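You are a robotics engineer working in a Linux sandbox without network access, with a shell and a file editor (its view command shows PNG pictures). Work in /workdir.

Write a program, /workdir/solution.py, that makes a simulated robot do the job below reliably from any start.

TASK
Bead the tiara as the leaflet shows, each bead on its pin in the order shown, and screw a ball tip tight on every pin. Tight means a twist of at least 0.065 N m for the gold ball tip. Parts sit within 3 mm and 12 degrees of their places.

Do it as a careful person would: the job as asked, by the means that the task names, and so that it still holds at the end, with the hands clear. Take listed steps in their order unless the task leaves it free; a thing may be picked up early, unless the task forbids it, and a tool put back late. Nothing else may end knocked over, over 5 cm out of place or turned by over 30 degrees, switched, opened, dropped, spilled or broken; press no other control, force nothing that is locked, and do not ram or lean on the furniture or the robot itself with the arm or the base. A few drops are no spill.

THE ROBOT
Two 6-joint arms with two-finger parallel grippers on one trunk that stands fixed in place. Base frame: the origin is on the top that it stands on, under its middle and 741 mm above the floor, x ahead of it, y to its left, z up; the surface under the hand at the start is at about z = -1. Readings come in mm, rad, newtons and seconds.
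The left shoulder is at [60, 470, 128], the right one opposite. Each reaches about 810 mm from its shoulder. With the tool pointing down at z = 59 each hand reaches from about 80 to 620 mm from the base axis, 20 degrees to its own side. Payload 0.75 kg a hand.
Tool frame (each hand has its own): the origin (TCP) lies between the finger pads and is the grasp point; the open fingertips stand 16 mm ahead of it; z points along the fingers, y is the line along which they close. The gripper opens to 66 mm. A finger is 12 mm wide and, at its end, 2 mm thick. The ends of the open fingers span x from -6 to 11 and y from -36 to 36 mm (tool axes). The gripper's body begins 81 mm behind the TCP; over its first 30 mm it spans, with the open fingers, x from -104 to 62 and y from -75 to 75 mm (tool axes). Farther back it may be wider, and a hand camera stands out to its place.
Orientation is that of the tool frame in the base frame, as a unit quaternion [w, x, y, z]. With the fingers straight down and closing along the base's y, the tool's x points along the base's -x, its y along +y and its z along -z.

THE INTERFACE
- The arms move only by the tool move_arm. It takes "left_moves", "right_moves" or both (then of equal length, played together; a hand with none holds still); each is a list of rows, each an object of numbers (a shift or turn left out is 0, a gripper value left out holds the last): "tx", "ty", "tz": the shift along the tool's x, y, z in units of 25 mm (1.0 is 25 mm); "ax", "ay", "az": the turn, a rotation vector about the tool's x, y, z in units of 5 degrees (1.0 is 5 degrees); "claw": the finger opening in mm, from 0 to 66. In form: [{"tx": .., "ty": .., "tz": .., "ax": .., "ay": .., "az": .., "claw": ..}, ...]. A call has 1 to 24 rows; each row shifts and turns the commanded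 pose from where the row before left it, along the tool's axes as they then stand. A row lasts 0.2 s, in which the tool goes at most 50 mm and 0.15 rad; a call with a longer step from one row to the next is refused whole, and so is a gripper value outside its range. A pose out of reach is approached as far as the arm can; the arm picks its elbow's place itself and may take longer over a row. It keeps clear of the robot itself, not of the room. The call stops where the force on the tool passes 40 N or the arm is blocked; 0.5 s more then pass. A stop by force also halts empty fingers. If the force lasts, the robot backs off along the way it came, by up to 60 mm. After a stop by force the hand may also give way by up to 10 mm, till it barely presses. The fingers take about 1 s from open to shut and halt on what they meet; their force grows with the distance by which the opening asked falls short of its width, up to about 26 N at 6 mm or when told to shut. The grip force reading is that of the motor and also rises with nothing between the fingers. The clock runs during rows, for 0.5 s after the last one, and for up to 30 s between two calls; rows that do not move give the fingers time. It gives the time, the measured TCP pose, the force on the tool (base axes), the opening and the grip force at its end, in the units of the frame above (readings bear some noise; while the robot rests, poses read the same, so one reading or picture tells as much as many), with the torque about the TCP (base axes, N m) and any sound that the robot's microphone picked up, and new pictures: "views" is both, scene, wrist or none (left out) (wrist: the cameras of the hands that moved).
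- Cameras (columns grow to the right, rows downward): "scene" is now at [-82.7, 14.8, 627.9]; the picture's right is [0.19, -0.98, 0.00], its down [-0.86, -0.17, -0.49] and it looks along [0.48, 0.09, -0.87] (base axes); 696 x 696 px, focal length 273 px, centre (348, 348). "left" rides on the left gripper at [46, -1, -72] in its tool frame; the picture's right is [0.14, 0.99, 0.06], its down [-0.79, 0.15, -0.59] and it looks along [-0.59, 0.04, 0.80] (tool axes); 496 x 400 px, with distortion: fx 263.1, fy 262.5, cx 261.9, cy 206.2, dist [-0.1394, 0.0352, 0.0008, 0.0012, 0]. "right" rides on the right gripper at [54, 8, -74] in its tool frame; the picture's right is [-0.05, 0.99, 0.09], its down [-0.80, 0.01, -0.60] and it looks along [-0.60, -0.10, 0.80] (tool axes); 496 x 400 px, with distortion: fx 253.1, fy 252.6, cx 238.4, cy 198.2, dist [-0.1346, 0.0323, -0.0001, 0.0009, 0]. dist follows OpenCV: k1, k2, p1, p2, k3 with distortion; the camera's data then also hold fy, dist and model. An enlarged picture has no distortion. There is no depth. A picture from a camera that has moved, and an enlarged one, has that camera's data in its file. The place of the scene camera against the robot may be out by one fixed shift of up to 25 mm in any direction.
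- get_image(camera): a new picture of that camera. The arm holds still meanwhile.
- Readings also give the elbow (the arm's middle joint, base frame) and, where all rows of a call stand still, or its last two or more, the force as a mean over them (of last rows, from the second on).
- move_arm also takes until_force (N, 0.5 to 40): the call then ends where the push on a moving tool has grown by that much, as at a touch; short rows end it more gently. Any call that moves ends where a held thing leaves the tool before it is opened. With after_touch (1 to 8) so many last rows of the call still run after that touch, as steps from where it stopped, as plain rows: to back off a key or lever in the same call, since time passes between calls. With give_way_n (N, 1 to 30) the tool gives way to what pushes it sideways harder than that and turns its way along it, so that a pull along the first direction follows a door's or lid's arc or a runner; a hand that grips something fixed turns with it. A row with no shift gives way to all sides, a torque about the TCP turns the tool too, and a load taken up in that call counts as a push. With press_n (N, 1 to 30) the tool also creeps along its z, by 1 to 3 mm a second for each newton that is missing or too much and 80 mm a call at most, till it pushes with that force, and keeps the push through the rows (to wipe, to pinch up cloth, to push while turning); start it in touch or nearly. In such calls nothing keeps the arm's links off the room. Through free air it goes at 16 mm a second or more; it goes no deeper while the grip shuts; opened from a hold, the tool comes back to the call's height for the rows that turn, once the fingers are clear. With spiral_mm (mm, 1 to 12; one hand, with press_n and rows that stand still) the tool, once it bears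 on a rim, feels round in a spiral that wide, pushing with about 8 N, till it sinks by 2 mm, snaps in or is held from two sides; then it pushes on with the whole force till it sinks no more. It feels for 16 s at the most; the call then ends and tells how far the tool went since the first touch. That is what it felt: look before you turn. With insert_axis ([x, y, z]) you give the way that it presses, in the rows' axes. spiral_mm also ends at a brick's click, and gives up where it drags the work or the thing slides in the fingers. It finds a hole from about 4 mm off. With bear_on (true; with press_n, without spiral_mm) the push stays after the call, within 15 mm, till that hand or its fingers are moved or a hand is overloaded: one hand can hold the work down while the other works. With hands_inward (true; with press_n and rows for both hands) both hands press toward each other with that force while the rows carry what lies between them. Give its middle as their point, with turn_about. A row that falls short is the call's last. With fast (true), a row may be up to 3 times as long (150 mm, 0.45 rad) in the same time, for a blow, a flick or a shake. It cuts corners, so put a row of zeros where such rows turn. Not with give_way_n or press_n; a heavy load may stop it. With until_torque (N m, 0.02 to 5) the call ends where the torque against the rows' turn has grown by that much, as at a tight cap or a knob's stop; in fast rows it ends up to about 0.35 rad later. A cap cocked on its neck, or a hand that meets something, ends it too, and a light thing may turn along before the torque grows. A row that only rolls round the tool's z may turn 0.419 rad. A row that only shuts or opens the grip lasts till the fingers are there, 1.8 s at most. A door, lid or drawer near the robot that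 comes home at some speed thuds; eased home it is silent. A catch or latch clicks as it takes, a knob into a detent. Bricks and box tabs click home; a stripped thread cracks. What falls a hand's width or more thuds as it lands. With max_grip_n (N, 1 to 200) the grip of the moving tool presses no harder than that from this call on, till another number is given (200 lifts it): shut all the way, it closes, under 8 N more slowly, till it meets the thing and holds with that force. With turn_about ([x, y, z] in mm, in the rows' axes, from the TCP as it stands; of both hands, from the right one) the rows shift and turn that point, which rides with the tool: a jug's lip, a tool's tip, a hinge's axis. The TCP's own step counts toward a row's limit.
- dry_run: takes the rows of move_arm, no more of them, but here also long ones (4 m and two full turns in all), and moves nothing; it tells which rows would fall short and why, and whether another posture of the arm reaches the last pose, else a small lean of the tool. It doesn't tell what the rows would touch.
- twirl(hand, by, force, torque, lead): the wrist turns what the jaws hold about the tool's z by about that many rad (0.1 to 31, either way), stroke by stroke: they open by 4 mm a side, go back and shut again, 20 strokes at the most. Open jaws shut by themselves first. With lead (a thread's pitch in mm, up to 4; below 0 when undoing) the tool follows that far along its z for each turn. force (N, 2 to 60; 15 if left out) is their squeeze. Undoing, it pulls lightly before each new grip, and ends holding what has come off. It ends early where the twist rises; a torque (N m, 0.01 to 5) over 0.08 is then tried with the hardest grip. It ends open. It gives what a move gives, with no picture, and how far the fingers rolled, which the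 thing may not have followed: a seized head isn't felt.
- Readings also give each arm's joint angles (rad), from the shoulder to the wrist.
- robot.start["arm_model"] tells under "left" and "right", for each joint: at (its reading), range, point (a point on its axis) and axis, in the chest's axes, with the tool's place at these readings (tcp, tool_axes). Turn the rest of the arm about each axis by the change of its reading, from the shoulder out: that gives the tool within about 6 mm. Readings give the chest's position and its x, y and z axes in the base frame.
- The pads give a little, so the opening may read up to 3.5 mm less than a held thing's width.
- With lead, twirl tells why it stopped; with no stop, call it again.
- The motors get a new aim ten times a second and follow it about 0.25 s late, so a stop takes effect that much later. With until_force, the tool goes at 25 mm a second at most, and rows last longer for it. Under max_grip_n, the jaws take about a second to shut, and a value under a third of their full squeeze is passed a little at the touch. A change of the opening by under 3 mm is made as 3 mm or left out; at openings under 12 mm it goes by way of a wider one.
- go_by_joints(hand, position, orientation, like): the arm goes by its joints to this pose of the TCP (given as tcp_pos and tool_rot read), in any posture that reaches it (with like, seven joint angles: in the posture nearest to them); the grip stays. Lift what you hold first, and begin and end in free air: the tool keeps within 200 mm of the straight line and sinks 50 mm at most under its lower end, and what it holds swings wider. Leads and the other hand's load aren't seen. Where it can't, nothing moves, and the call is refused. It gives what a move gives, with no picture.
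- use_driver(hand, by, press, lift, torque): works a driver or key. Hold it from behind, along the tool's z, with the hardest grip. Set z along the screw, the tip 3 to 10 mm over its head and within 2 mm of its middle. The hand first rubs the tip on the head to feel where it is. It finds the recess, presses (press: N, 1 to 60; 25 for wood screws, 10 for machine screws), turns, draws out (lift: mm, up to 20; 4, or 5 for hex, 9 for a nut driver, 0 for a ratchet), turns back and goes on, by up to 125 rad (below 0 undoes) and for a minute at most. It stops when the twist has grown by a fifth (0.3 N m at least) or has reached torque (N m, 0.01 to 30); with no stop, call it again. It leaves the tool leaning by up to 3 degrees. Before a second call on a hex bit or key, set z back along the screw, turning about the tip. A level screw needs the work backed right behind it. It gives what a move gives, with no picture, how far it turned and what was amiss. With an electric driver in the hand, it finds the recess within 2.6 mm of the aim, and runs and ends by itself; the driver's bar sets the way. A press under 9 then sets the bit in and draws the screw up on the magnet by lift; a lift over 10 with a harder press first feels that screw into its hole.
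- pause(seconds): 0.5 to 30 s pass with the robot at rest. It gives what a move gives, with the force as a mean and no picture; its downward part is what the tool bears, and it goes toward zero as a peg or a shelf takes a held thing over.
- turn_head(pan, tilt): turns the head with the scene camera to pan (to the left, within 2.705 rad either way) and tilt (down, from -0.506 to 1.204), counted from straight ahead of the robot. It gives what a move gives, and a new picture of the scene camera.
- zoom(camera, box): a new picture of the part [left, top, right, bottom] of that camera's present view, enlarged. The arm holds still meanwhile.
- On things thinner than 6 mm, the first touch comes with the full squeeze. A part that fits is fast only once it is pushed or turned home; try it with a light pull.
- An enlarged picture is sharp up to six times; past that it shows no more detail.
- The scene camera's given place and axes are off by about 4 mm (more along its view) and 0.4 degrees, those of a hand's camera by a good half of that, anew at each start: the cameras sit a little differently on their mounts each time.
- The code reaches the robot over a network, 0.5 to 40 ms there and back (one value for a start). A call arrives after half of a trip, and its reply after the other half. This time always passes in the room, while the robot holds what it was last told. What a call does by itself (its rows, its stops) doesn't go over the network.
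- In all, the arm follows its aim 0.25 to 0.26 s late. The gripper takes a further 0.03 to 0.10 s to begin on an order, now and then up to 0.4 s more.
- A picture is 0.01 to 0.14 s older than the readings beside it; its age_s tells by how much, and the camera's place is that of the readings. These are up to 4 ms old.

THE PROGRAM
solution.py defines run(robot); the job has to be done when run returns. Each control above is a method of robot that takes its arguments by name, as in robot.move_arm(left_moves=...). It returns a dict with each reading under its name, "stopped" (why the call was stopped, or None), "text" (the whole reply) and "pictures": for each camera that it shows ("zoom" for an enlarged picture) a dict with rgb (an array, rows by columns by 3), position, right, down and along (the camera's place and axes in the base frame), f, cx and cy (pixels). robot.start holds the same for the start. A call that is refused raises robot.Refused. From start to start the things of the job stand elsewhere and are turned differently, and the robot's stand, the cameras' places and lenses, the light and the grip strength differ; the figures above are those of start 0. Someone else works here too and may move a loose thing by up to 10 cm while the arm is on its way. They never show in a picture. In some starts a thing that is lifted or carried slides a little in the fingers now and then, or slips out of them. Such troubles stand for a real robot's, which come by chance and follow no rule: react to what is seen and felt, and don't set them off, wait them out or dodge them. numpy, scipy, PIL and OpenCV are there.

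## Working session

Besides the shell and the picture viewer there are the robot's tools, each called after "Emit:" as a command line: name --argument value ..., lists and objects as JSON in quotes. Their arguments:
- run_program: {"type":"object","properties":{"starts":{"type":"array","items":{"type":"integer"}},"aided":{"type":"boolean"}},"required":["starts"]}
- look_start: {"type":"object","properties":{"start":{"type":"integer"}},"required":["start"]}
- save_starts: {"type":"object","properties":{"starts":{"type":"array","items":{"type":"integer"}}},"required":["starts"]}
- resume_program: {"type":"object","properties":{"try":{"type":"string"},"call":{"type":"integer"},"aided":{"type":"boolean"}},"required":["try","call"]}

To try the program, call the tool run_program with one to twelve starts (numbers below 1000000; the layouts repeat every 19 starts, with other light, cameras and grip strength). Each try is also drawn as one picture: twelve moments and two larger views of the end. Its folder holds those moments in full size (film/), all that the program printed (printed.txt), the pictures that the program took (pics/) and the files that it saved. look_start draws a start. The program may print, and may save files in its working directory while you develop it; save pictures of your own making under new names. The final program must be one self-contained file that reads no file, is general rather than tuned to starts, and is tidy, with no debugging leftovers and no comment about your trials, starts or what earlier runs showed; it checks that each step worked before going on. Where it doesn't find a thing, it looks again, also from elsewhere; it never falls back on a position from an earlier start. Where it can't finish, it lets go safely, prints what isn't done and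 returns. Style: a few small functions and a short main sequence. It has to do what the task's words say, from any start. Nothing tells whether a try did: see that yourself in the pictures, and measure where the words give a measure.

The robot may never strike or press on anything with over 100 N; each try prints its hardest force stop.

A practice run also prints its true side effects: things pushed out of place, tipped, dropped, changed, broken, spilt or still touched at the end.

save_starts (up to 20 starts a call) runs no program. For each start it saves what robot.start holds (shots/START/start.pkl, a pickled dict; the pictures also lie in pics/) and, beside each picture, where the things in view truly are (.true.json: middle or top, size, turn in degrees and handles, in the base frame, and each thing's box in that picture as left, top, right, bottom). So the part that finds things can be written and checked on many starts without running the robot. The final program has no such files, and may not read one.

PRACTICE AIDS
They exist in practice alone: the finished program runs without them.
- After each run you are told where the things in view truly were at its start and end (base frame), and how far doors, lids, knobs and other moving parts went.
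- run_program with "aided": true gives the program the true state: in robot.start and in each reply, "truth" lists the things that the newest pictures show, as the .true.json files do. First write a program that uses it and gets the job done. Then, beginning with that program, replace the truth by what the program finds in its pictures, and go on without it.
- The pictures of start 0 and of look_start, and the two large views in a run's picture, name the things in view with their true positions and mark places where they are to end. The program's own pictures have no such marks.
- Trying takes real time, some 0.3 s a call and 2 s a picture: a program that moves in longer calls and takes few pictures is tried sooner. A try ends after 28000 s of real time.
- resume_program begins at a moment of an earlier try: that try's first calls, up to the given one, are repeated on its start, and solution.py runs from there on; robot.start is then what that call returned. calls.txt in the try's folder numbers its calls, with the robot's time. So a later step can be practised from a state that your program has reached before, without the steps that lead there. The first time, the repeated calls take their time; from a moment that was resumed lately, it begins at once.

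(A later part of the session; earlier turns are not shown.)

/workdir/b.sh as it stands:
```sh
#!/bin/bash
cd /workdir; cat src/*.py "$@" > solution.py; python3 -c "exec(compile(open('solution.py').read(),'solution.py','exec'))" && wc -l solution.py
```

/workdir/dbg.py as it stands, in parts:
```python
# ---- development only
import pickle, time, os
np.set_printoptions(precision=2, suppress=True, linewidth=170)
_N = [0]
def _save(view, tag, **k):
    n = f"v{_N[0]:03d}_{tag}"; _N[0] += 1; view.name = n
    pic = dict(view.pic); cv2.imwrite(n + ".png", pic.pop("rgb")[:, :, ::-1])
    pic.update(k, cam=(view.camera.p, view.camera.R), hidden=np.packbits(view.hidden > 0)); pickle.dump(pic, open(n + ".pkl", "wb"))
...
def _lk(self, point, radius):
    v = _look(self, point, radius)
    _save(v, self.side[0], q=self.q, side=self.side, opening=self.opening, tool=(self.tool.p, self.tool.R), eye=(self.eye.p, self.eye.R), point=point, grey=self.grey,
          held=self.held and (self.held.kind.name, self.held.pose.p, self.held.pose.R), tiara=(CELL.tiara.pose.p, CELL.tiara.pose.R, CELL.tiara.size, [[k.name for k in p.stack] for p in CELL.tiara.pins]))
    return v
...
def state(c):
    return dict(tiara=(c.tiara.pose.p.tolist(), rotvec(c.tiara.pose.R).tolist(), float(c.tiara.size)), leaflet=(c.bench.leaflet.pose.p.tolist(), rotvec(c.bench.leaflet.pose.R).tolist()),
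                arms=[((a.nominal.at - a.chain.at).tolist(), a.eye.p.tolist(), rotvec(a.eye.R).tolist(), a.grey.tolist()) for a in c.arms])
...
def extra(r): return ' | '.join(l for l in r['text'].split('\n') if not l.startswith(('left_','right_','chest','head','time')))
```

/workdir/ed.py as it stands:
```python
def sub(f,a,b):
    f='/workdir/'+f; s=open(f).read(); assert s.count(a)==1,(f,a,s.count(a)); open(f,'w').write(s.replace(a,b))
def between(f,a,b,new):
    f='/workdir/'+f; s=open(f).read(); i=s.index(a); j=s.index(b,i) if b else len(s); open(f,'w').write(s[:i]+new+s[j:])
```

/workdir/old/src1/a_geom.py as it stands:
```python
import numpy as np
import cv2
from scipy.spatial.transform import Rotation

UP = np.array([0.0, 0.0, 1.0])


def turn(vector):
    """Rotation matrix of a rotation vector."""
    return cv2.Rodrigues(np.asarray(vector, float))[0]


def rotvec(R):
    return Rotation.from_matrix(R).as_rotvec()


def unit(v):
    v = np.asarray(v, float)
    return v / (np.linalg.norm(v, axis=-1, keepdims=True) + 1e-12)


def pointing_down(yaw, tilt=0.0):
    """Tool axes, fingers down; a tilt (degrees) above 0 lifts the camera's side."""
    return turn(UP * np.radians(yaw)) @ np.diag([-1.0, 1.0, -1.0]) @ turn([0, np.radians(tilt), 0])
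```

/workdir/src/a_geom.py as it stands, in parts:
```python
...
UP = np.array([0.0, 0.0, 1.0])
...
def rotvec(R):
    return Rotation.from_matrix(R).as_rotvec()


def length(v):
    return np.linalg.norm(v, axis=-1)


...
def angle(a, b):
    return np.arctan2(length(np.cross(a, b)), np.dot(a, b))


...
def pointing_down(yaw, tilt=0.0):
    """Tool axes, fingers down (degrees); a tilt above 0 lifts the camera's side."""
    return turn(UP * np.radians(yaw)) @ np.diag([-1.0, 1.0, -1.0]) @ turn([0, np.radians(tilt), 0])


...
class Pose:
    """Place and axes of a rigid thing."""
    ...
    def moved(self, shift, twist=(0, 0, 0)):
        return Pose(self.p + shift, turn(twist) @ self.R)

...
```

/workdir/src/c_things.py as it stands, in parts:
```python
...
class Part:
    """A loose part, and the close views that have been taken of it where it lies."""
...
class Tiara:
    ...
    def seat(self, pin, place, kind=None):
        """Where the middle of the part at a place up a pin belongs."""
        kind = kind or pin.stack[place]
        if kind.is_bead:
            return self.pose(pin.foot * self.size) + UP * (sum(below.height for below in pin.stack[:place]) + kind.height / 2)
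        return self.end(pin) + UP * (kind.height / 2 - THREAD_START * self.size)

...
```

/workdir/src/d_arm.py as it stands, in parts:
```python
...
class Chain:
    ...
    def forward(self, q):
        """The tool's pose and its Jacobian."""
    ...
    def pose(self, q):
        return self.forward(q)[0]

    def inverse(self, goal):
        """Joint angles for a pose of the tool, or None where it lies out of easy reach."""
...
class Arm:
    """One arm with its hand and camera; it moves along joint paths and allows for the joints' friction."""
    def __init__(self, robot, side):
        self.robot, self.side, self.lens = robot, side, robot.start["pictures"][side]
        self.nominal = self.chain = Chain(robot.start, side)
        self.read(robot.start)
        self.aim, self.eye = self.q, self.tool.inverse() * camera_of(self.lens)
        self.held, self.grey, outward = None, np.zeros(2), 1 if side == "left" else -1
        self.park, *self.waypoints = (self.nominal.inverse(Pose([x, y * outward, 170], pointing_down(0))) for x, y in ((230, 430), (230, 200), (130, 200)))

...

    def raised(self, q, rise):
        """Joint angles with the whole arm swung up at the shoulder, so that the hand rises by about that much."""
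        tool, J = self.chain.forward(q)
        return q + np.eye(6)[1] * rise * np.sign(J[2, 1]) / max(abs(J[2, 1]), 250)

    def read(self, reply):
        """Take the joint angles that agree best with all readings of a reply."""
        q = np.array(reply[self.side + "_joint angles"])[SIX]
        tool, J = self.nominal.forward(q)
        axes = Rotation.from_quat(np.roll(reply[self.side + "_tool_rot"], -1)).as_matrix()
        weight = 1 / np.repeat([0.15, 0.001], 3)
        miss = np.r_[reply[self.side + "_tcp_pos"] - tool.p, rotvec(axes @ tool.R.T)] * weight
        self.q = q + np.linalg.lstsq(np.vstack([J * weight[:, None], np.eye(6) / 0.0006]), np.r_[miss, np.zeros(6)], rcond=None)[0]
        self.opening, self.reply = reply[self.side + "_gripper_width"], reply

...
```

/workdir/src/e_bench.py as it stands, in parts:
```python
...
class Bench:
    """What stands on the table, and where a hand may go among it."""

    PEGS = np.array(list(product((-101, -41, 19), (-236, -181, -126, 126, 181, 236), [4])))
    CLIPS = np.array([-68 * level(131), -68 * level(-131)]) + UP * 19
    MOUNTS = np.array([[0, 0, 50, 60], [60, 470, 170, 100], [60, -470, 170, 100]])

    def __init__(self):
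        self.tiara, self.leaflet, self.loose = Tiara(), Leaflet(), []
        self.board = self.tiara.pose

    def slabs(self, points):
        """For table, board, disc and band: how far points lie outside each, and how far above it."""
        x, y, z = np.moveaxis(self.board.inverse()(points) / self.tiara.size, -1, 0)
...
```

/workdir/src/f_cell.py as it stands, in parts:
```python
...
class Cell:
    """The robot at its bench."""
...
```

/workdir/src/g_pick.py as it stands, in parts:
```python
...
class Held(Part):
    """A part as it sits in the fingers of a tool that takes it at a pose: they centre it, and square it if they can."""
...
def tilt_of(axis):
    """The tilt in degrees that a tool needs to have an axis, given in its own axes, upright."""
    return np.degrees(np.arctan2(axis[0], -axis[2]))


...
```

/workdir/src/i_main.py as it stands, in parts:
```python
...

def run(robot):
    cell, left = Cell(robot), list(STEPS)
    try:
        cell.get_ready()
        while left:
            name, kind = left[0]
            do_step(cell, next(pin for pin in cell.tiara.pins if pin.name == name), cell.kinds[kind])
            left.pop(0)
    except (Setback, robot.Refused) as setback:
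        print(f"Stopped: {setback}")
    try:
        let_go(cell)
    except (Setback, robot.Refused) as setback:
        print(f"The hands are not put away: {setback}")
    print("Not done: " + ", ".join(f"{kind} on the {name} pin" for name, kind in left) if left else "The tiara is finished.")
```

View /workdir/pics/a.png

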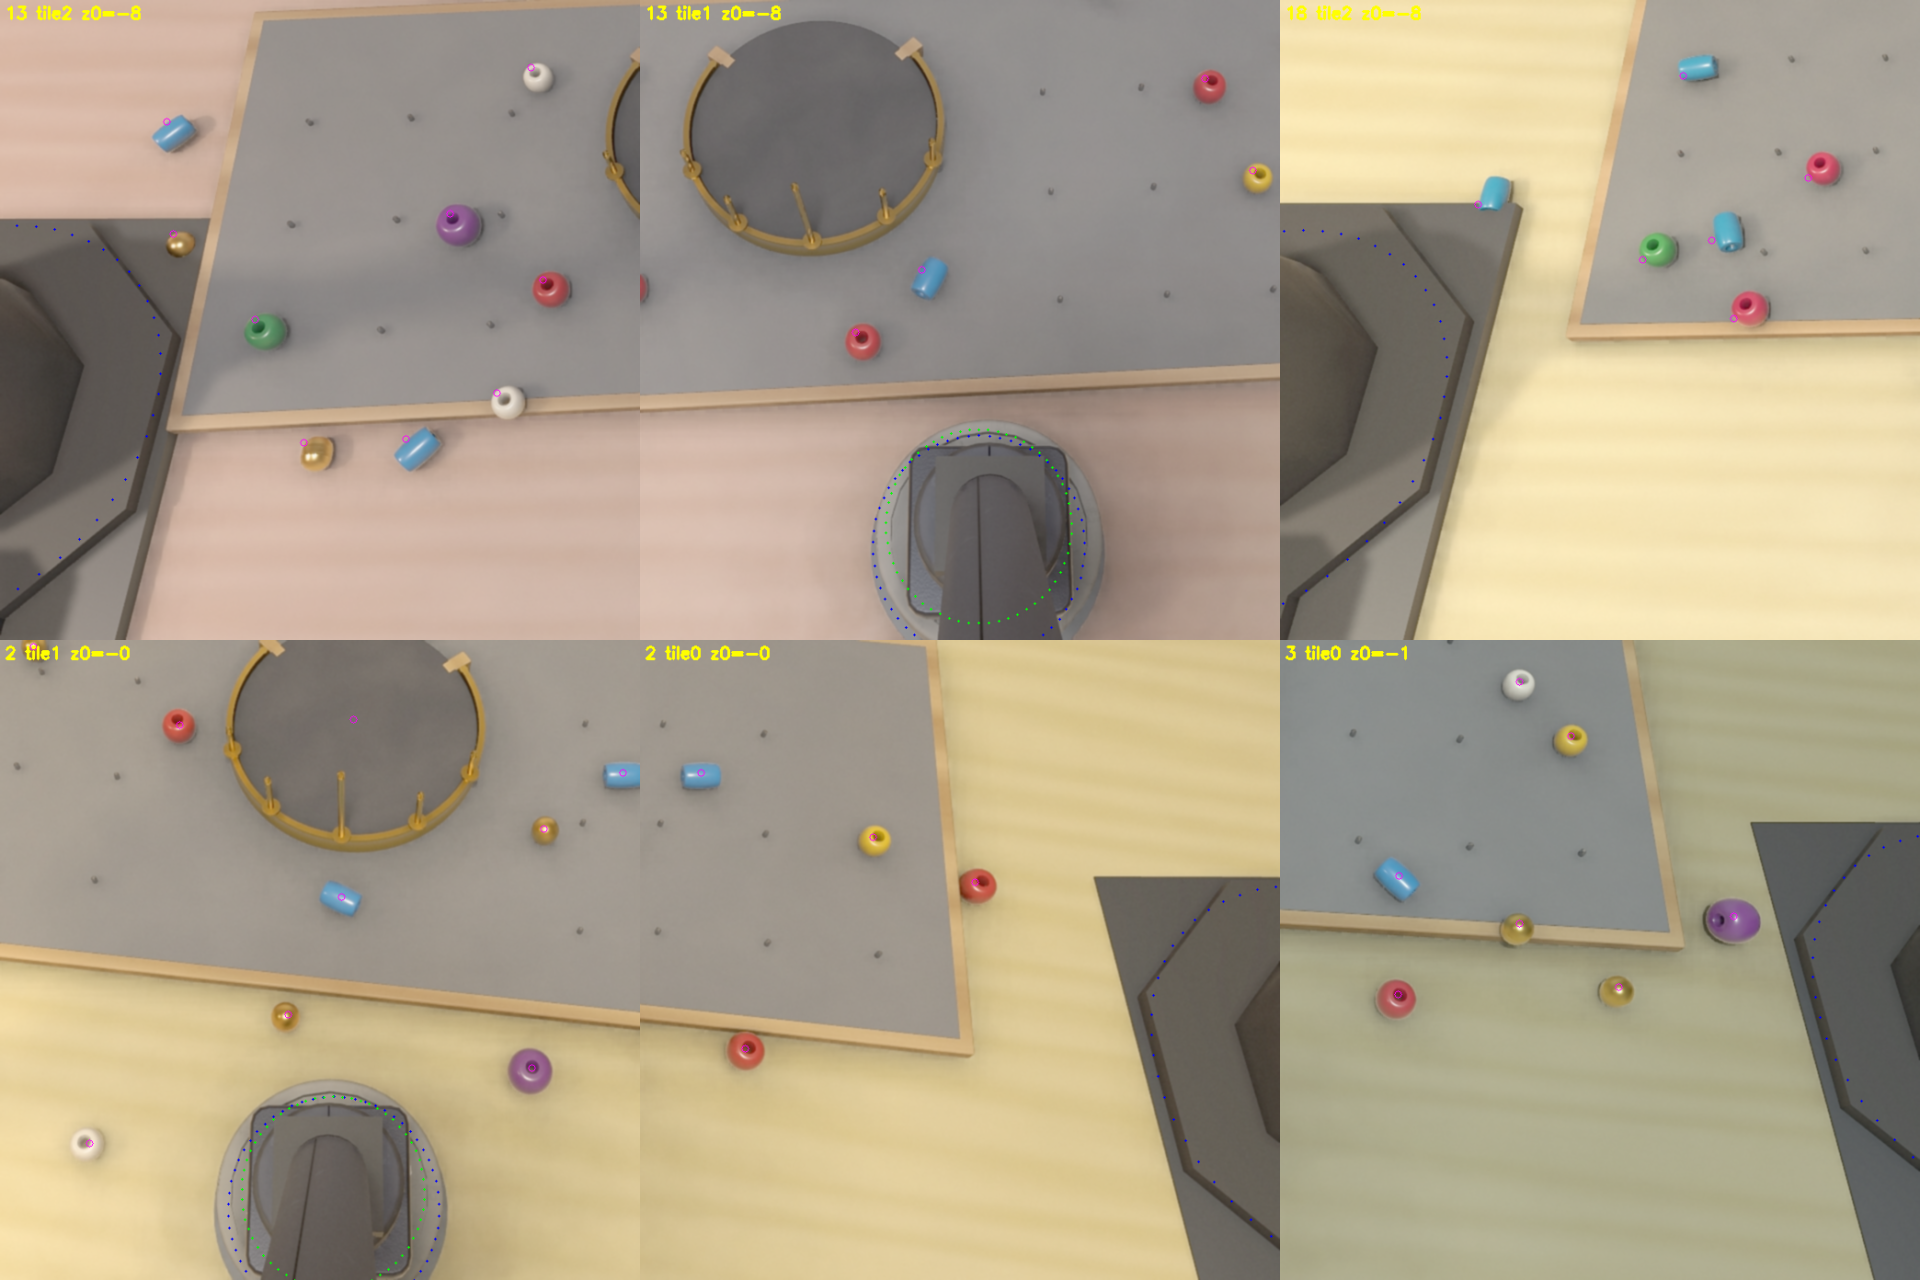

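```bash
cd /workdir && python3 - <<'E'
from ed import *
sub('src/e_bench.py',"np.array([[0, 0, 50, 60], [60, 470, 170, 100], [60, -470, 170, 100]])","np.array([[0, 0, 50, 56]] + [[60, y, top, radius] for y in (470, -470) for top, radius in ((170, 75), (14, 103))])")
between('src/d_arm.py',"    def raised(self","    def read(self",'''    def raised(self, q, rise):
        """Joint angles with the hand higher by that much: straight up, or else swung up at the shoulder."""
        tool, J = self.chain.forward(q)
        above = self.chain.inverse(tool.moved(UP * rise))
        if above is not None and abs(above - q).max() < 1.2:
            return above
        return q + np.eye(6)[1] * rise * np.sign(J[2, 1]) / max(abs(J[2, 1]), 250)

''')
sub('src/d_arm.py',"self.park, *self.waypoints = (self.nominal.inverse(Pose([x, y * outward, 170], pointing_down(0))) for x, y in ((230, 430), (230, 200), (130, 200)))",
"""self.park, *self.waypoints = (self.nominal.inverse(Pose([x, y * outward, z], pointing_down(0)))
                                      for x, y, z in ((230, 430, 170), (230, 200, 170), (130, 200, 170), (200, 280, 70)))""")
E
(python3 sim3.py 13 > /tmp/s1.txt 2>&1 &  python3 sim3.py 18 > /tmp/s2.txt 2>&1; wait); cat /tmp/s1.txt /tmp/s2.txt
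```

```text
== 13
from [219.85 399.81  63.59] [-0.  0. -1.] [ 0.41 -0.46  2.59 -0.    1.01 -0.9 ] 12:lamp[0, 36, -235] 
to [223.83 411.37  28.28] [-0.29 -0.51 -0.81] [-0.19 -0.04  2.54  0.51  1.14  0.52] -8:lamp[36, -36, -235]
 up from start ['14:lamp[0, 36, -205]', '9:lamp[-24, 76, -100]', '-14:lamp[-24, 76, -100]', '-17:lamp[-24, 76, -82]']
 up from goal ['-18:lamp[36, -36, -235]', '-22:lamp[36, -36, -235]', '-19:lamp[36, -36, -205]', '-40:lamp[-7, -76, -100]']
 way 92:lamp[-24, 76, -100] [3, 97]
 way 76:col[-7, -31, 0] [-10, 74]
 way 47:col[8, 22, 15] [-5, 51]
left outer blue bead there is no free way for the left arm
from [305.86 335.86  48.03] [ 0.44  0.44 -0.79] [ 0.95  0.03  2.37 -0.79  1.03 -0.89] 23:card[-7, 31, 0] 
to [314.69 402.91  48.03] [ 0.31 -0.53 -0.79] [-0.2  -0.19  2.62  1.02  0.76  1.11] 17:lamp[36, -36, -205]
 up from start ['30:card[-3, 26, 10]', '23:lamp[81, -11, -85]', '4:lamp[81, -11, -85]', '2:lamp[63, -10, -61]']
 up from goal ['3:lamp[36, -36, -175]', '-13:lamp[36, -36, -145]', '-40:lamp[81, -11, -85]', '-69:lamp[27, -76, -64]']
 way 89:col[-2, -22, 15] [-23, 85]
 way 76:col[-7, -31, 0] [-23, 65]
 way 47:col[8, 22, 15] [-23, 52]
left outer ball tip there is no free way for the left arm
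== 18
from [181.95  85.53  82.97] [-0. -0. -1.] [ 1.26  0.24  1.75 -0.    1.15 -0.57] 14:col[8, 15, 15] 
to [230. 430. 170.] [-0.  0. -1.] [ 0.23 -0.61  2.31  0.    1.44  0.23] -5:lamp[-104, -25, -125]
 up from start ['24:col[-8, -15, -5]', '33:col[-2, 15, 15]', '78:col[8, 15, 15]', '116:pole[-24, -76, -64]']
 up from goal ['-3:lamp[-104, -25, -106]', '-1:lamp[-104, -25, -86]', '15:lamp[-104, -25, -86]', '54:lamp[-104, -25, -86]']
 way 62:lamp[-104, 25, -145] [-14, 39]
 way 105:col[-2, -15, 15] [-14, 14]
 way 36:col[-2, -15, 15] [-14, 28]
right inner red bead there is no free way for the left arm
from [182.98  88.05  82.97] [-0.  0. -1.] [ 1.26  0.23  1.76 -0.    1.15 -0.05] 4:col[-2, 11, 15] 
to [230. 430. 170.] [-0.  0. -1.] [ 0.23 -0.61  2.31  0.    1.44  0.23] -5:lamp[-104, -25, -125]
 up from start ['19:col[-5, -17, 5]', '33:col[-2, -11, 15]', '78:col[-2, 11, 15]', '114:pole[-24, -76, -64]']
 up from goal ['-3:lamp[-104, -25, -106]', '-1:lamp[-104, -25, -86]', '15:lamp[-104, -25, -86]', '54:lamp[-104, -25, -86]']
 way 62:lamp[-104, 25, -145] [-4, 39]
 way 100:col[-5, -17, 5] [-4, 14]
 way 44:col[9, -12, 10] [-4, 28]
right inner ball tip there is no free way for the left arm
from [230. 430. 170.] [-0.  0. -1.] [ 0.23 -0.61  2.31  0.    1.44  0.23] -5:lamp[-104, -25, -125] 
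to [228.18 -49.68  42.  ] [ 0.  0. -1.] [ 1.26  0.77  1.   -0.    1.37 -0.05] 9:col[-2, 11, 15]
 up from start ['-3:lamp[-104, -25, -106]', '-1:lamp[-104, -25, -86]', '15:lamp[-104, -25, -86]', '54:lamp[-104, -25, -86]']
 up from goal ['25:col[13, -13, -10]', '31:col[8, -11, 15]', '73:col[-2, 11, 15]', '104:col[10, -17, 5]']
 way 62:lamp[-104, 25, -145] [39, -9]
 way 100:col[-5, -17, 5] [14, -9]
 way 44:col[9, -12, 10] [28, -9]
left outer ball tip there is no free way for the left arm
```

```bash
cd /workdir && python3 - <<'E'
from ed import *
sub('src/d_arm.py',"((230, 430, 170), (230, 200, 170)","((170, 390, 170), (230, 200, 170)")
s=open('dbg.py').read()
s=s[:s.index('def run(')] if 'def run(' in s else s
s=s.replace("held=self.held and (self.held.kind.name, self.held.pose.p, self.held.pose.R),","held=self.held and (self.held.kind.name, self.held.pose.p, self.held.pose.R), truth=TRUTH[0], caller=sys._getframe(1).f_code.co_name,")
s=s.replace("_save(v, self.side[0], q=","_save(v, self.side[0] + '_' + sys._getframe(1).f_code.co_name, q=").replace("import pickle, time, os","import pickle, time, os, sys\nTRUTH = [None]; CALLS = [0]")
open('dbg.py','w').write(s)
E
cat > log.py <<'E'


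def L(*a):
    print(f"[{CALLS[0]} v{_N[0]-1} {time.time()-T0:.0f}s]", *a, flush=True)
T0 = time.time()
def hook_robot(robot):
    def wrap(name):
        f = getattr(robot, name)
        def g(**k):
            CALLS[0] += 1; r = f(**k)
            if name == 'zoom': TRUTH[0] = r.get('truth')
            if name == 'move_arm':
                e = extra(r)
                if r['stopped'] or any(w in e for w in ('reach', 'short', 'sound', 'thud', 'click', 'crack')): L('   reply:', e[:260])
            return r
        return g
    class R:
        start, Refused = robot.start, robot.Refused
    for n in ('zoom', 'move_arm', 'turn_head', 'pause'): setattr(R, n, staticmethod(wrap(n)))
    return R
def true_of(name, p):
    ts = [t for t in TRUTH[0] or [] if t['name'].endswith(name) and length(np.subtract(t['centre'], p)) < 30]
    t = min(ts, key=lambda t: length(np.subtract(t['centre'], p)), default=None)
    return t and f"true{np.subtract(t['centre'], p).round(1)} tilt {t.get('tilt')} yaw {t['yaw']}"
def azel(a): return f"lean {np.degrees(angle(a, UP)):.0f} az {np.degrees(np.arctan2(a[1], a[0])):.0f}"
def W(name, after, before=None):
    f = globals()[name]
    def g(*a, **k):
        b = before(*a, **k) if before else None
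        r = f(*a, **k); after(r, b, *a, **k); return r
    globals()[name] = g
_learn = Part.learn
def _ln(self, view, pixel):
    sh = _learn(self, view, pixel); o = np.sort(self.votes)[::-1]
    L('  learn', self.kind.name, f"{sh:.2f}", self.pose.p.round(1), azel(self.pose.axis), f"votes {o[0]:.2f} {o[1]:.2f} up {self.votes[0]:.2f}", true_of(self.kind.name, self.pose.p)); return sh
Part.learn = _ln
W('watch', lambda r, b, cell, arm, part: r or L('  NOT SEEN', part.kind.name, part.pose.p, true_of(part.kind.name, part.pose.p)))
W('plan', lambda r, b, cell, part, pin: L(' plan', r[0].side, f"tilt {tilt_of(r[1].R[2]):.0f} phi {tilt_of(Held(part, r[1]).pose.axis):.0f} open {r[2]:.0f}", 'direct' if r[3] else 'stage', 'CROSS' * bool(Held(part, r[1]).crosswise)))
W('take', lambda r, b, cell, arm, *a: L(' take', r, r and (arm.held.pose.p.round(1), arm.opening, arm.reply[arm.side + '_grip_force'])))
W('follow_held', lambda r, b, arm, view: L(f"  held {r:.2f}", arm.held.pose.p.round(1), 'moved', (arm.held.pose.p - b).round(1), azel(arm.tool.R @ arm.held.pose.axis), true_of(arm.held.kind.name, arm.tool(arm.held.pose.p))), lambda arm, view: arm.held.pose.p)
W('follow_tiara', lambda r, b, cell, view: L(f"  tiara {r:.2f} moved", (cell.tiara.pose.p - b.p).round(1), f"{np.degrees(rotvec(cell.tiara.pose.R @ b.R.T)[2]):.1f}", true_of('band', cell.tiara.pose(np.array([-15, 0, 46]) * cell.tiara.size))), lambda cell, view: cell.tiara.pose)
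W('set_down', lambda r, b, cell, arm: L(' set down', cell.bench.loose[-1].pose.p.round(1), azel(arm.tool.R @ b.pose.axis)), lambda cell, arm: arm.held)
W('enter', lambda r, b, cell, arm, pin, nudge: L('  enter', nudge, 'misses', *[m.round(1) for m in MISS[-3:]], 'F', arm.reply[arm.side + '_contact_force']))
W('slide_home', lambda r, b, cell, arm, pin, m: L('  slide', r, *[m.round(1) for m in MISS[-2:]], 'F', arm.reply[arm.side + '_contact_force']))
W('start_thread', lambda r, b, cell, arm, pin, m: L('  start', r, 'off', (b(arm.held.pose.p) - cell.tiara.seat(pin, len(pin.stack), arm.held.kind)).round(1) @ np.eye(3)), lambda cell, arm, pin, m: arm.tool)
W('sight_top', lambda r, b, cell, arm, pin: L('  top', None if r is None else ((r - cell.tiara.seat(pin, len(pin.stack) - 1)).round(1), 'in tool', arm.tool.inverse()(r).round(1)), f"{FIT[0]:.2f}", true_of(pin.stack[-1].name, cell.tiara.seat(pin, len(pin.stack) - 1))))
W('do_step', lambda *a: None, lambda cell, pin, kind: L('STEP', kind.name, pin.name))
MISS, FIT = [], [0]
_best = best
def best(fits):
    r = _best(fits); FIT[0] = r[1]; return r
_glide = Arm.glide
def _gl(self, goal, *a, **k):
    _glide(self, goal, *a, **k); MISS.append(self.tool.p - goal.p)
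Arm.glide = _gl
_roll = Arm.roll
def _rl(self, by, **k):
    q, p = self.q[5], self.tool.p; r = _roll(self, by, **k)
    if by > 0: L(f"  stroke {np.degrees(q - self.q[5]):.0f}/{np.degrees(by):.0f}", r, 'drift', (self.tool.p - p).round(1), 'w', self.opening, 'F', self.reply[self.side + '_contact_force'], 'T', self.reply[self.side + '_torque'][2])
    return r
Arm.roll = _rl
_survey = Cell.survey
def _sur(self):
    _survey(self); pickle.dump(state(self), open('state.pkl', 'wb')); L('survey', [(p.kind.name[:4], *p.pose.p.round().astype(int).tolist()) for p in self.bench.loose])
Cell.survey = _sur
Cell.solve = _solve
W('do_step', lambda *a: None)
_cal = Cell.calibrate
def _cl(self):
    _cal(self); L('calibrated', self.tiara.pose.p, round(self.tiara.size, 3), *[np.degrees(a.nominal.at - a.chain.at).round(1) for a in self.arms])
Cell.calibrate = _cl
_run = run
def run(robot):
    pickle.dump(robot.start, open('start.pkl', 'wb')); _run(hook_robot(robot)); L('END')
E
./b.sh dbg.py log.py
```

```text
Traceback (most recent call last):
  File "<string>", line 1, in <module>
    exec(compile(open('solution.py').read(),'solution.py','exec'))
    ~~~~^^^^^^^^^^^^^^^^^^^^^^^^^^^^^^^^^^^^^^^^^^^^^^^^^^^^^^^^^^
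  File "solution.py", line 1421, in <module>
    Cell.solve = _solve
                 ^^^^^^
NameError: name '_solve' is not defined. Did you mean: '_save'?
```

Emit:
run_program --starts '[2]' --aided true

```text
start 2: the program crashed; ended at 0 s after 0 calls; force stops 0; side effects: none; picture: runs/022_start2/film.png
truly, at the start (base frame, mm): large purple bead middle [62.0, -97.0, 9.0], turned -174.0 degrees; white bead middle [27.0, 117.0, 6.0], turned -127.0 degrees; red bead middle [72.0, -165.0, 8.0], turned 4.0 degrees; long blue bead middle [147.0, -4.0, 18.0], turned -27.0 degrees; red bead middle [247.0, 85.0, 19.0], turned 115.0 degrees; white bead middle [349.0, 230.0, 17.0], turned 153.0 degrees; red bead middle [159.0, -296.0, 8.0], turned 158.0 degrees; white bead middle [266.0, 314.0, 6.0], turned 136.0 degrees; long blue bead middle [353.0, 148.0, 18.0], turned 43.0 degrees; long blue bead middle [218.0, -156.0, 18.0], turned 1.0 degrees; gold ball tip middle [185.0, -111.0, 18.0], turned 33.0 degrees; gold ball tip middle [89.0, 23.0, 7.0], turned -13.0 degrees; gold ball tip middle [298.0, 171.0, 18.0], turned 84.0 degrees; gold ball tip middle [341.0, -107.0, 6.0], turned 97.0 degrees; gold ball tip middle [195.0, 254.0, 18.0], turned -68.0 degrees; tiara band middle [230.0, -10.0, 57.0], turned -96.0 degrees
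truly, at the end (base frame, mm): large purple bead middle [62.0, -97.0, 9.0], turned -174.0 degrees; white bead middle [27.0, 117.0, 6.0], turned -127.0 degrees; red bead middle [72.0, -165.0, 8.0], turned 4.0 degrees; long blue bead middle [147.0, -4.0, 18.0], turned -27.0 degrees; red bead middle [247.0, 85.0, 19.0], turned 115.0 degrees; white bead middle [349.0, 230.0, 17.0], turned 153.0 degrees; red bead middle [159.0, -296.0, 8.0], turned 158.0 degrees; white bead middle [266.0, 314.0, 6.0], turned 136.0 degrees; long blue bead middle [353.0, 148.0, 18.0], turned 43.0 degrees; long blue bead middle [218.0, -156.0, 18.0], turned 1.0 degrees; gold ball tip middle [185.0, -111.0, 18.0], turned 33.0 degrees; gold ball tip middle [89.0, 23.0, 7.0], turned -13.0 degrees; gold ball tip middle [298.0, 171.0, 18.0], turned 84.0 degrees; gold ball tip middle [341.0, -107.0, 6.0], turned 97.0 degrees; gold ball tip middle [195.0, 254.0, 18.0], turned -68.0 degrees; tiara band middle [230.0, -10.0, 57.0], turned -96.0 degrees
Traceback (most recent call last):
  File "solution.py", line 1421, in <module>
    Cell.solve = _solve
                 ^^^^^^
NameError: name '_solve' is not defined. Did you mean: '_save'?
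```

```bash
cd /workdir && sed -i "/^Cell.solve = _solve/d; /^W('do_step', lambda \*a: None)$/d" log.py && ./b.sh dbg.py log.py
```

```text
1427 solution.py
```

```bash
cd /workdir && wc -l src/*.py dbg.py log.py && cat src/a_geom.py src/b_view.py
```

```text
   94 src/a_geom.py
  132 src/b_view.py
  198 src/c_things.py
  166 src/d_arm.py
  108 src/e_bench.py
  159 src/f_cell.py
  186 src/g_pick.py
  197 src/h_mount.py
   70 src/i_main.py
   45 dbg.py
   72 log.py
 1427 total
"""Bead the tiara as its leaflet shows and screw a ball tip tight on every pin."""
from itertools import product

import cv2
import numpy as np
from scipy.optimize import least_squares
from scipy.spatial.transform import Rotation

UP = np.array([0.0, 0.0, 1.0])


class Setback(Exception):
    """A step did not work out."""


def first(option):
    """Sort key of options that begin with their cost."""
    return option[0]


def best(fits):
    """The one of some (pose, share) fits with the greatest share."""
    return max(fits, key=lambda fit: fit[1])


# ---------------------------------------------------------------- geometry (mm, rad)

def turn(vector):
    return cv2.Rodrigues(np.asarray(vector, float))[0]


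def rotvec(R):
    return Rotation.from_matrix(R).as_rotvec()


def length(v):
    return np.linalg.norm(v, axis=-1)


def unit(v):
    return np.asarray(v, float) / (length(v)[..., None] + 1e-12)


def angle(a, b):
    return np.arctan2(length(np.cross(a, b)), np.dot(a, b))


def level(degrees):
    """Horizontal direction at an angle from x."""
    return np.array([np.cos(np.radians(degrees)), np.sin(np.radians(degrees)), 0.0])


def standing(axis):
    """Axes whose z is the given direction and whose y is level."""
    return turn(UP * np.arctan2(axis[1], axis[0])) @ turn([0, angle(axis, UP), 0])


def pointing_down(yaw, tilt=0.0):
    """Tool axes, fingers down (degrees); a tilt above 0 lifts the camera's side."""
    return turn(UP * np.radians(yaw)) @ np.diag([-1.0, 1.0, -1.0]) @ turn([0, np.radians(tilt), 0])


def lathe(profile, sides=32):
    """Corners of a solid of revolution about z, from its (radius, height) pairs."""
    a = np.arange(sides) * 2 * np.pi / sides
    return np.vstack([np.c_[r * np.cos(a), r * np.sin(a), np.full(sides, z)] for r, z in profile])


def block(*spans, spacing=1e3):
    """Points that fill a box."""
    return np.array(list(product(*[np.linspace(a, b, 2 + int(abs(b - a) / spacing)) for a, b in spans])))


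class Pose:
    """Place and axes of a rigid thing."""

    def __init__(self, p, R=np.eye(3)):
        self.p, self.R = np.array(p, float), R

    def __call__(self, points):
        return np.asarray(points, float) @ self.R.T + self.p

    def __mul__(self, other):
        return Pose(self(other.p), self.R @ other.R)

    def inverse(self):
        return Pose(-self.R.T @ self.p, self.R.T)

    def moved(self, shift, twist=(0, 0, 0)):
        return Pose(self.p + shift, turn(twist) @ self.R)

    @property
    def axis(self):
        return self.R[:, 2]


# ---------------------------------------------------------------- pictures

def contrast(jump, tint):
    """How well a jump in log colour suits an edge; tint weighs red, green, blue and any change."""
    return jump @ np.array(tint[:3], np.float32) + tint[3] * length(jump)


def hue(colours):
    """Red and blue against green, of a list of log colours."""
    return np.median(colours[:, ::2] - colours[:, 1:2], axis=0)


def camera_of(picture):
    return Pose(picture["position"], turn(rotvec(np.array([picture[k] for k in ("right", "down", "along")]).T)))


def enlarge(robot, name, lens, camera, point, radius):
    """A view of what lies within a radius of a point, from a camera with the given lens and pose."""
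    x, y, depth = camera.inverse()(point)
    at, (k1, k2) = np.array([x, y]) / depth, lens.get("dist", (0, 0))[:2]
    size, spread = np.array(lens["rgb"].shape[1::-1]), min(at @ at, 2.0)
    half = size / 2 / np.clip(size[1] / 2 * depth / (lens["f"] * radius), 1.02, 6)
    middle = np.clip(at * (1 + k1 * spread + k2 * spread ** 2) * lens["f"] + [lens["cx"], lens["cy"]], half, size - half)
    return View(robot.zoom(camera=name, box=np.r_[middle - half, middle + half].tolist())["pictures"]["zoom"], camera)


class View:
    """A picture without distortion, and the pose of its camera."""

    def __init__(self, picture, camera):
        self.camera, self.f, self.centre = camera, picture["f"], np.array([picture["cx"], picture["cy"]]) - 0.5
        self.log = cv2.GaussianBlur(np.log(picture["rgb"].astype(np.float32) + 15), (0, 0), 0.8)
        self.hidden = np.zeros(self.log.shape[:2], np.uint8)

    def project(self, points):
        c = (points - self.camera.p) @ self.camera.R
        return c[..., :2] / np.maximum(c[..., 2:], 1.0) * self.f + self.centre

    def at_height(self, pixel, z):
        ray = self.camera.R @ np.r_[(pixel - self.centre) / self.f, 1.0]
        return self.camera.p + ray * (z - self.camera.p[2]) / min(ray[2], -1e-3)

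    def px_per_mm(self, point):
        return self.f / max((point - self.camera.p) @ self.camera.axis, 1.0)

    def sample(self, image, pixels):
        flat = pixels.astype(np.float32).reshape(len(pixels), -1, 2)
        out = cv2.remap(image, flat[..., 0], flat[..., 1], cv2.INTER_LINEAR, borderMode=cv2.BORDER_REPLICATE)
        return out.reshape(pixels.shape[:-1] + image.shape[2:])

    def shows(self, pixels, margin=2):
        return ((pixels > margin) & (pixels < np.array(self.hidden.shape[::-1]) - 1 - margin)).all(-1)

    def cover(self, mask, solid):
        hull = cv2.convexHull(np.clip(self.project(solid), -9000, 9000).astype(np.float32))
        cv2.fillConvexPoly(mask, np.round(hull * 8).astype(np.int32), 255, shift=3)

    def hide(self, solids):
        """Mark convex solids as blocking the sight."""
        mask = np.zeros_like(self.hidden)
        for solid in solids:
            self.cover(mask, solid)
        self.hidden |= cv2.dilate(mask, np.ones((5, 5), np.uint8))

    def outline(self, solids, covers=()):
        """Points on the free silhouette of convex solids, with their outward normals in the picture."""
        mask, points, normals = self.hidden.copy(), [], []
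        for solid in [*solids, *covers]:
            self.cover(mask, solid)
        for solid in solids:
            pixels = self.project(solid)
            ring = cv2.convexHull(pixels.astype(np.float32), returnPoints=False)[:, 0]
            ring = np.r_[ring, ring[0]]
            sides = np.diff(pixels[ring], axis=0)
            run = np.r_[0, np.cumsum(length(sides))]
            count = int(np.clip(run[-1] / 4, 12, 160))
            at = (np.arange(count) + 0.5) * run[-1] / count
            points.append(np.array([np.interp(at, run, solid[ring, k]) for k in range(3)]).T)
            normals.append(unit(sides[np.searchsorted(run, at) - 1][:, ::-1] * [1, -1]))
        points, normals = np.vstack(points), np.vstack(normals)
        pixels = self.project(points)
        free = self.shows(pixels) & (self.sample(mask, pixels + 2.5 * normals) == 0)
        return points[free], normals[free]

    def edges(self, pixels, normals, reach, tint):
        """For each outline point the offset of the best edge along its normal, and that edge's strength."""
        steps = np.arange(-np.ceil(reach) - 2, np.ceil(reach) + 2.5, 0.5)
        colours = self.sample(self.log, pixels[:, None] + normals[:, None] * steps[:, None])
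        strength, steps = np.maximum(contrast(colours[:, :-4] - colours[:, 4:], tint), 0), steps[2:-2]
        peak = (strength[:, 1:-1] >= strength[:, :-2]) & (strength[:, 1:-1] >= strength[:, 2:])
        liking = np.sqrt(strength[:, 1:-1]) * peak * np.exp(-0.5 * (steps[1:-1] / reach) ** 2)
        best, each = liking.argmax(1) + 1, np.arange(len(pixels))
        a, b, c = (strength[each, best + k] for k in (-1, 0, 1))
        return steps[best] + 0.25 * np.clip((a - c) / (a - 2 * b + c - 1e-6), -1, 1), b * (liking.max(1) > 0)

    def fit(self, thing, pose, reaches, doubt):
        """Move a thing's pose till its outline lies on edges; also tells the share of it that does.

        reaches are search widths in px; doubt is how far the pose may be out along and about its own axes.
        """
        axes = np.kron(np.eye(2), pose.R)
        total, stiffness, share = np.zeros(6), axes / np.square(doubt) @ axes.T, 0.0
        for reach in reaches:
            points, normals = thing.outline(self, pose)
            if len(points) < 10:
                return pose, 0.0
            miss, strength = self.edges(self.project(points), normals, reach, thing.tint)
            c = self.camera.inverse()(points)
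            slope = np.c_[normals, -(normals * c[:, :2]).sum(1) / c[:, 2]] * (self.f / c[:, 2:]) @ self.camera.R.T
            J, step = np.c_[slope, np.cross(points - pose.p, slope)], np.zeros(6)
            trust = strength ** 2 / (strength ** 2 + 0.05 ** 2)
            for width in (reach, reach / 2, reach / 3):
                weight = trust / (1 + ((miss - J @ step) / width) ** 2) ** 2 / (2 + reach) ** 2
                step = np.linalg.solve(J.T @ (J * weight[:, None]) + stiffness, J.T @ (weight * miss) - stiffness @ total)
            pose, total = pose.moved(step[:3], step[3:]), total + step
            share = np.mean(trust * np.exp(-0.5 * ((miss - J @ step) / (0.45 * reach)) ** 2))
        return pose, share

    def align(self, thing, pose, reach, plane=np.eye(3)[:2]):
        """Shift a thing's pose in a plane, by up to reach mm, to where its outline matches best."""
        points, normals = thing.outline(self, pose)
        if len(points) < 10:
            return pose
        scale, thin = self.px_per_mm(pose.p), slice(None, None, len(points) // 200 + 1)
        stride = max(1.0, reach * scale / 35)
        smooth, span = cv2.GaussianBlur(self.log, (0, 0), 0.6 * stride), np.arange(-reach, reach, stride / scale)
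        shifts = np.array(list(product(span, span))) @ plane
        at, across = self.project(points[thin, None] + shifts), normals[thin, None] * stride
        jump = self.sample(smooth, at - across) - self.sample(smooth, at + across)
        return pose.moved(shifts[(np.tanh(contrast(jump, thing.tint) / 0.25) * self.shows(at)).sum(0).argmax()])
```

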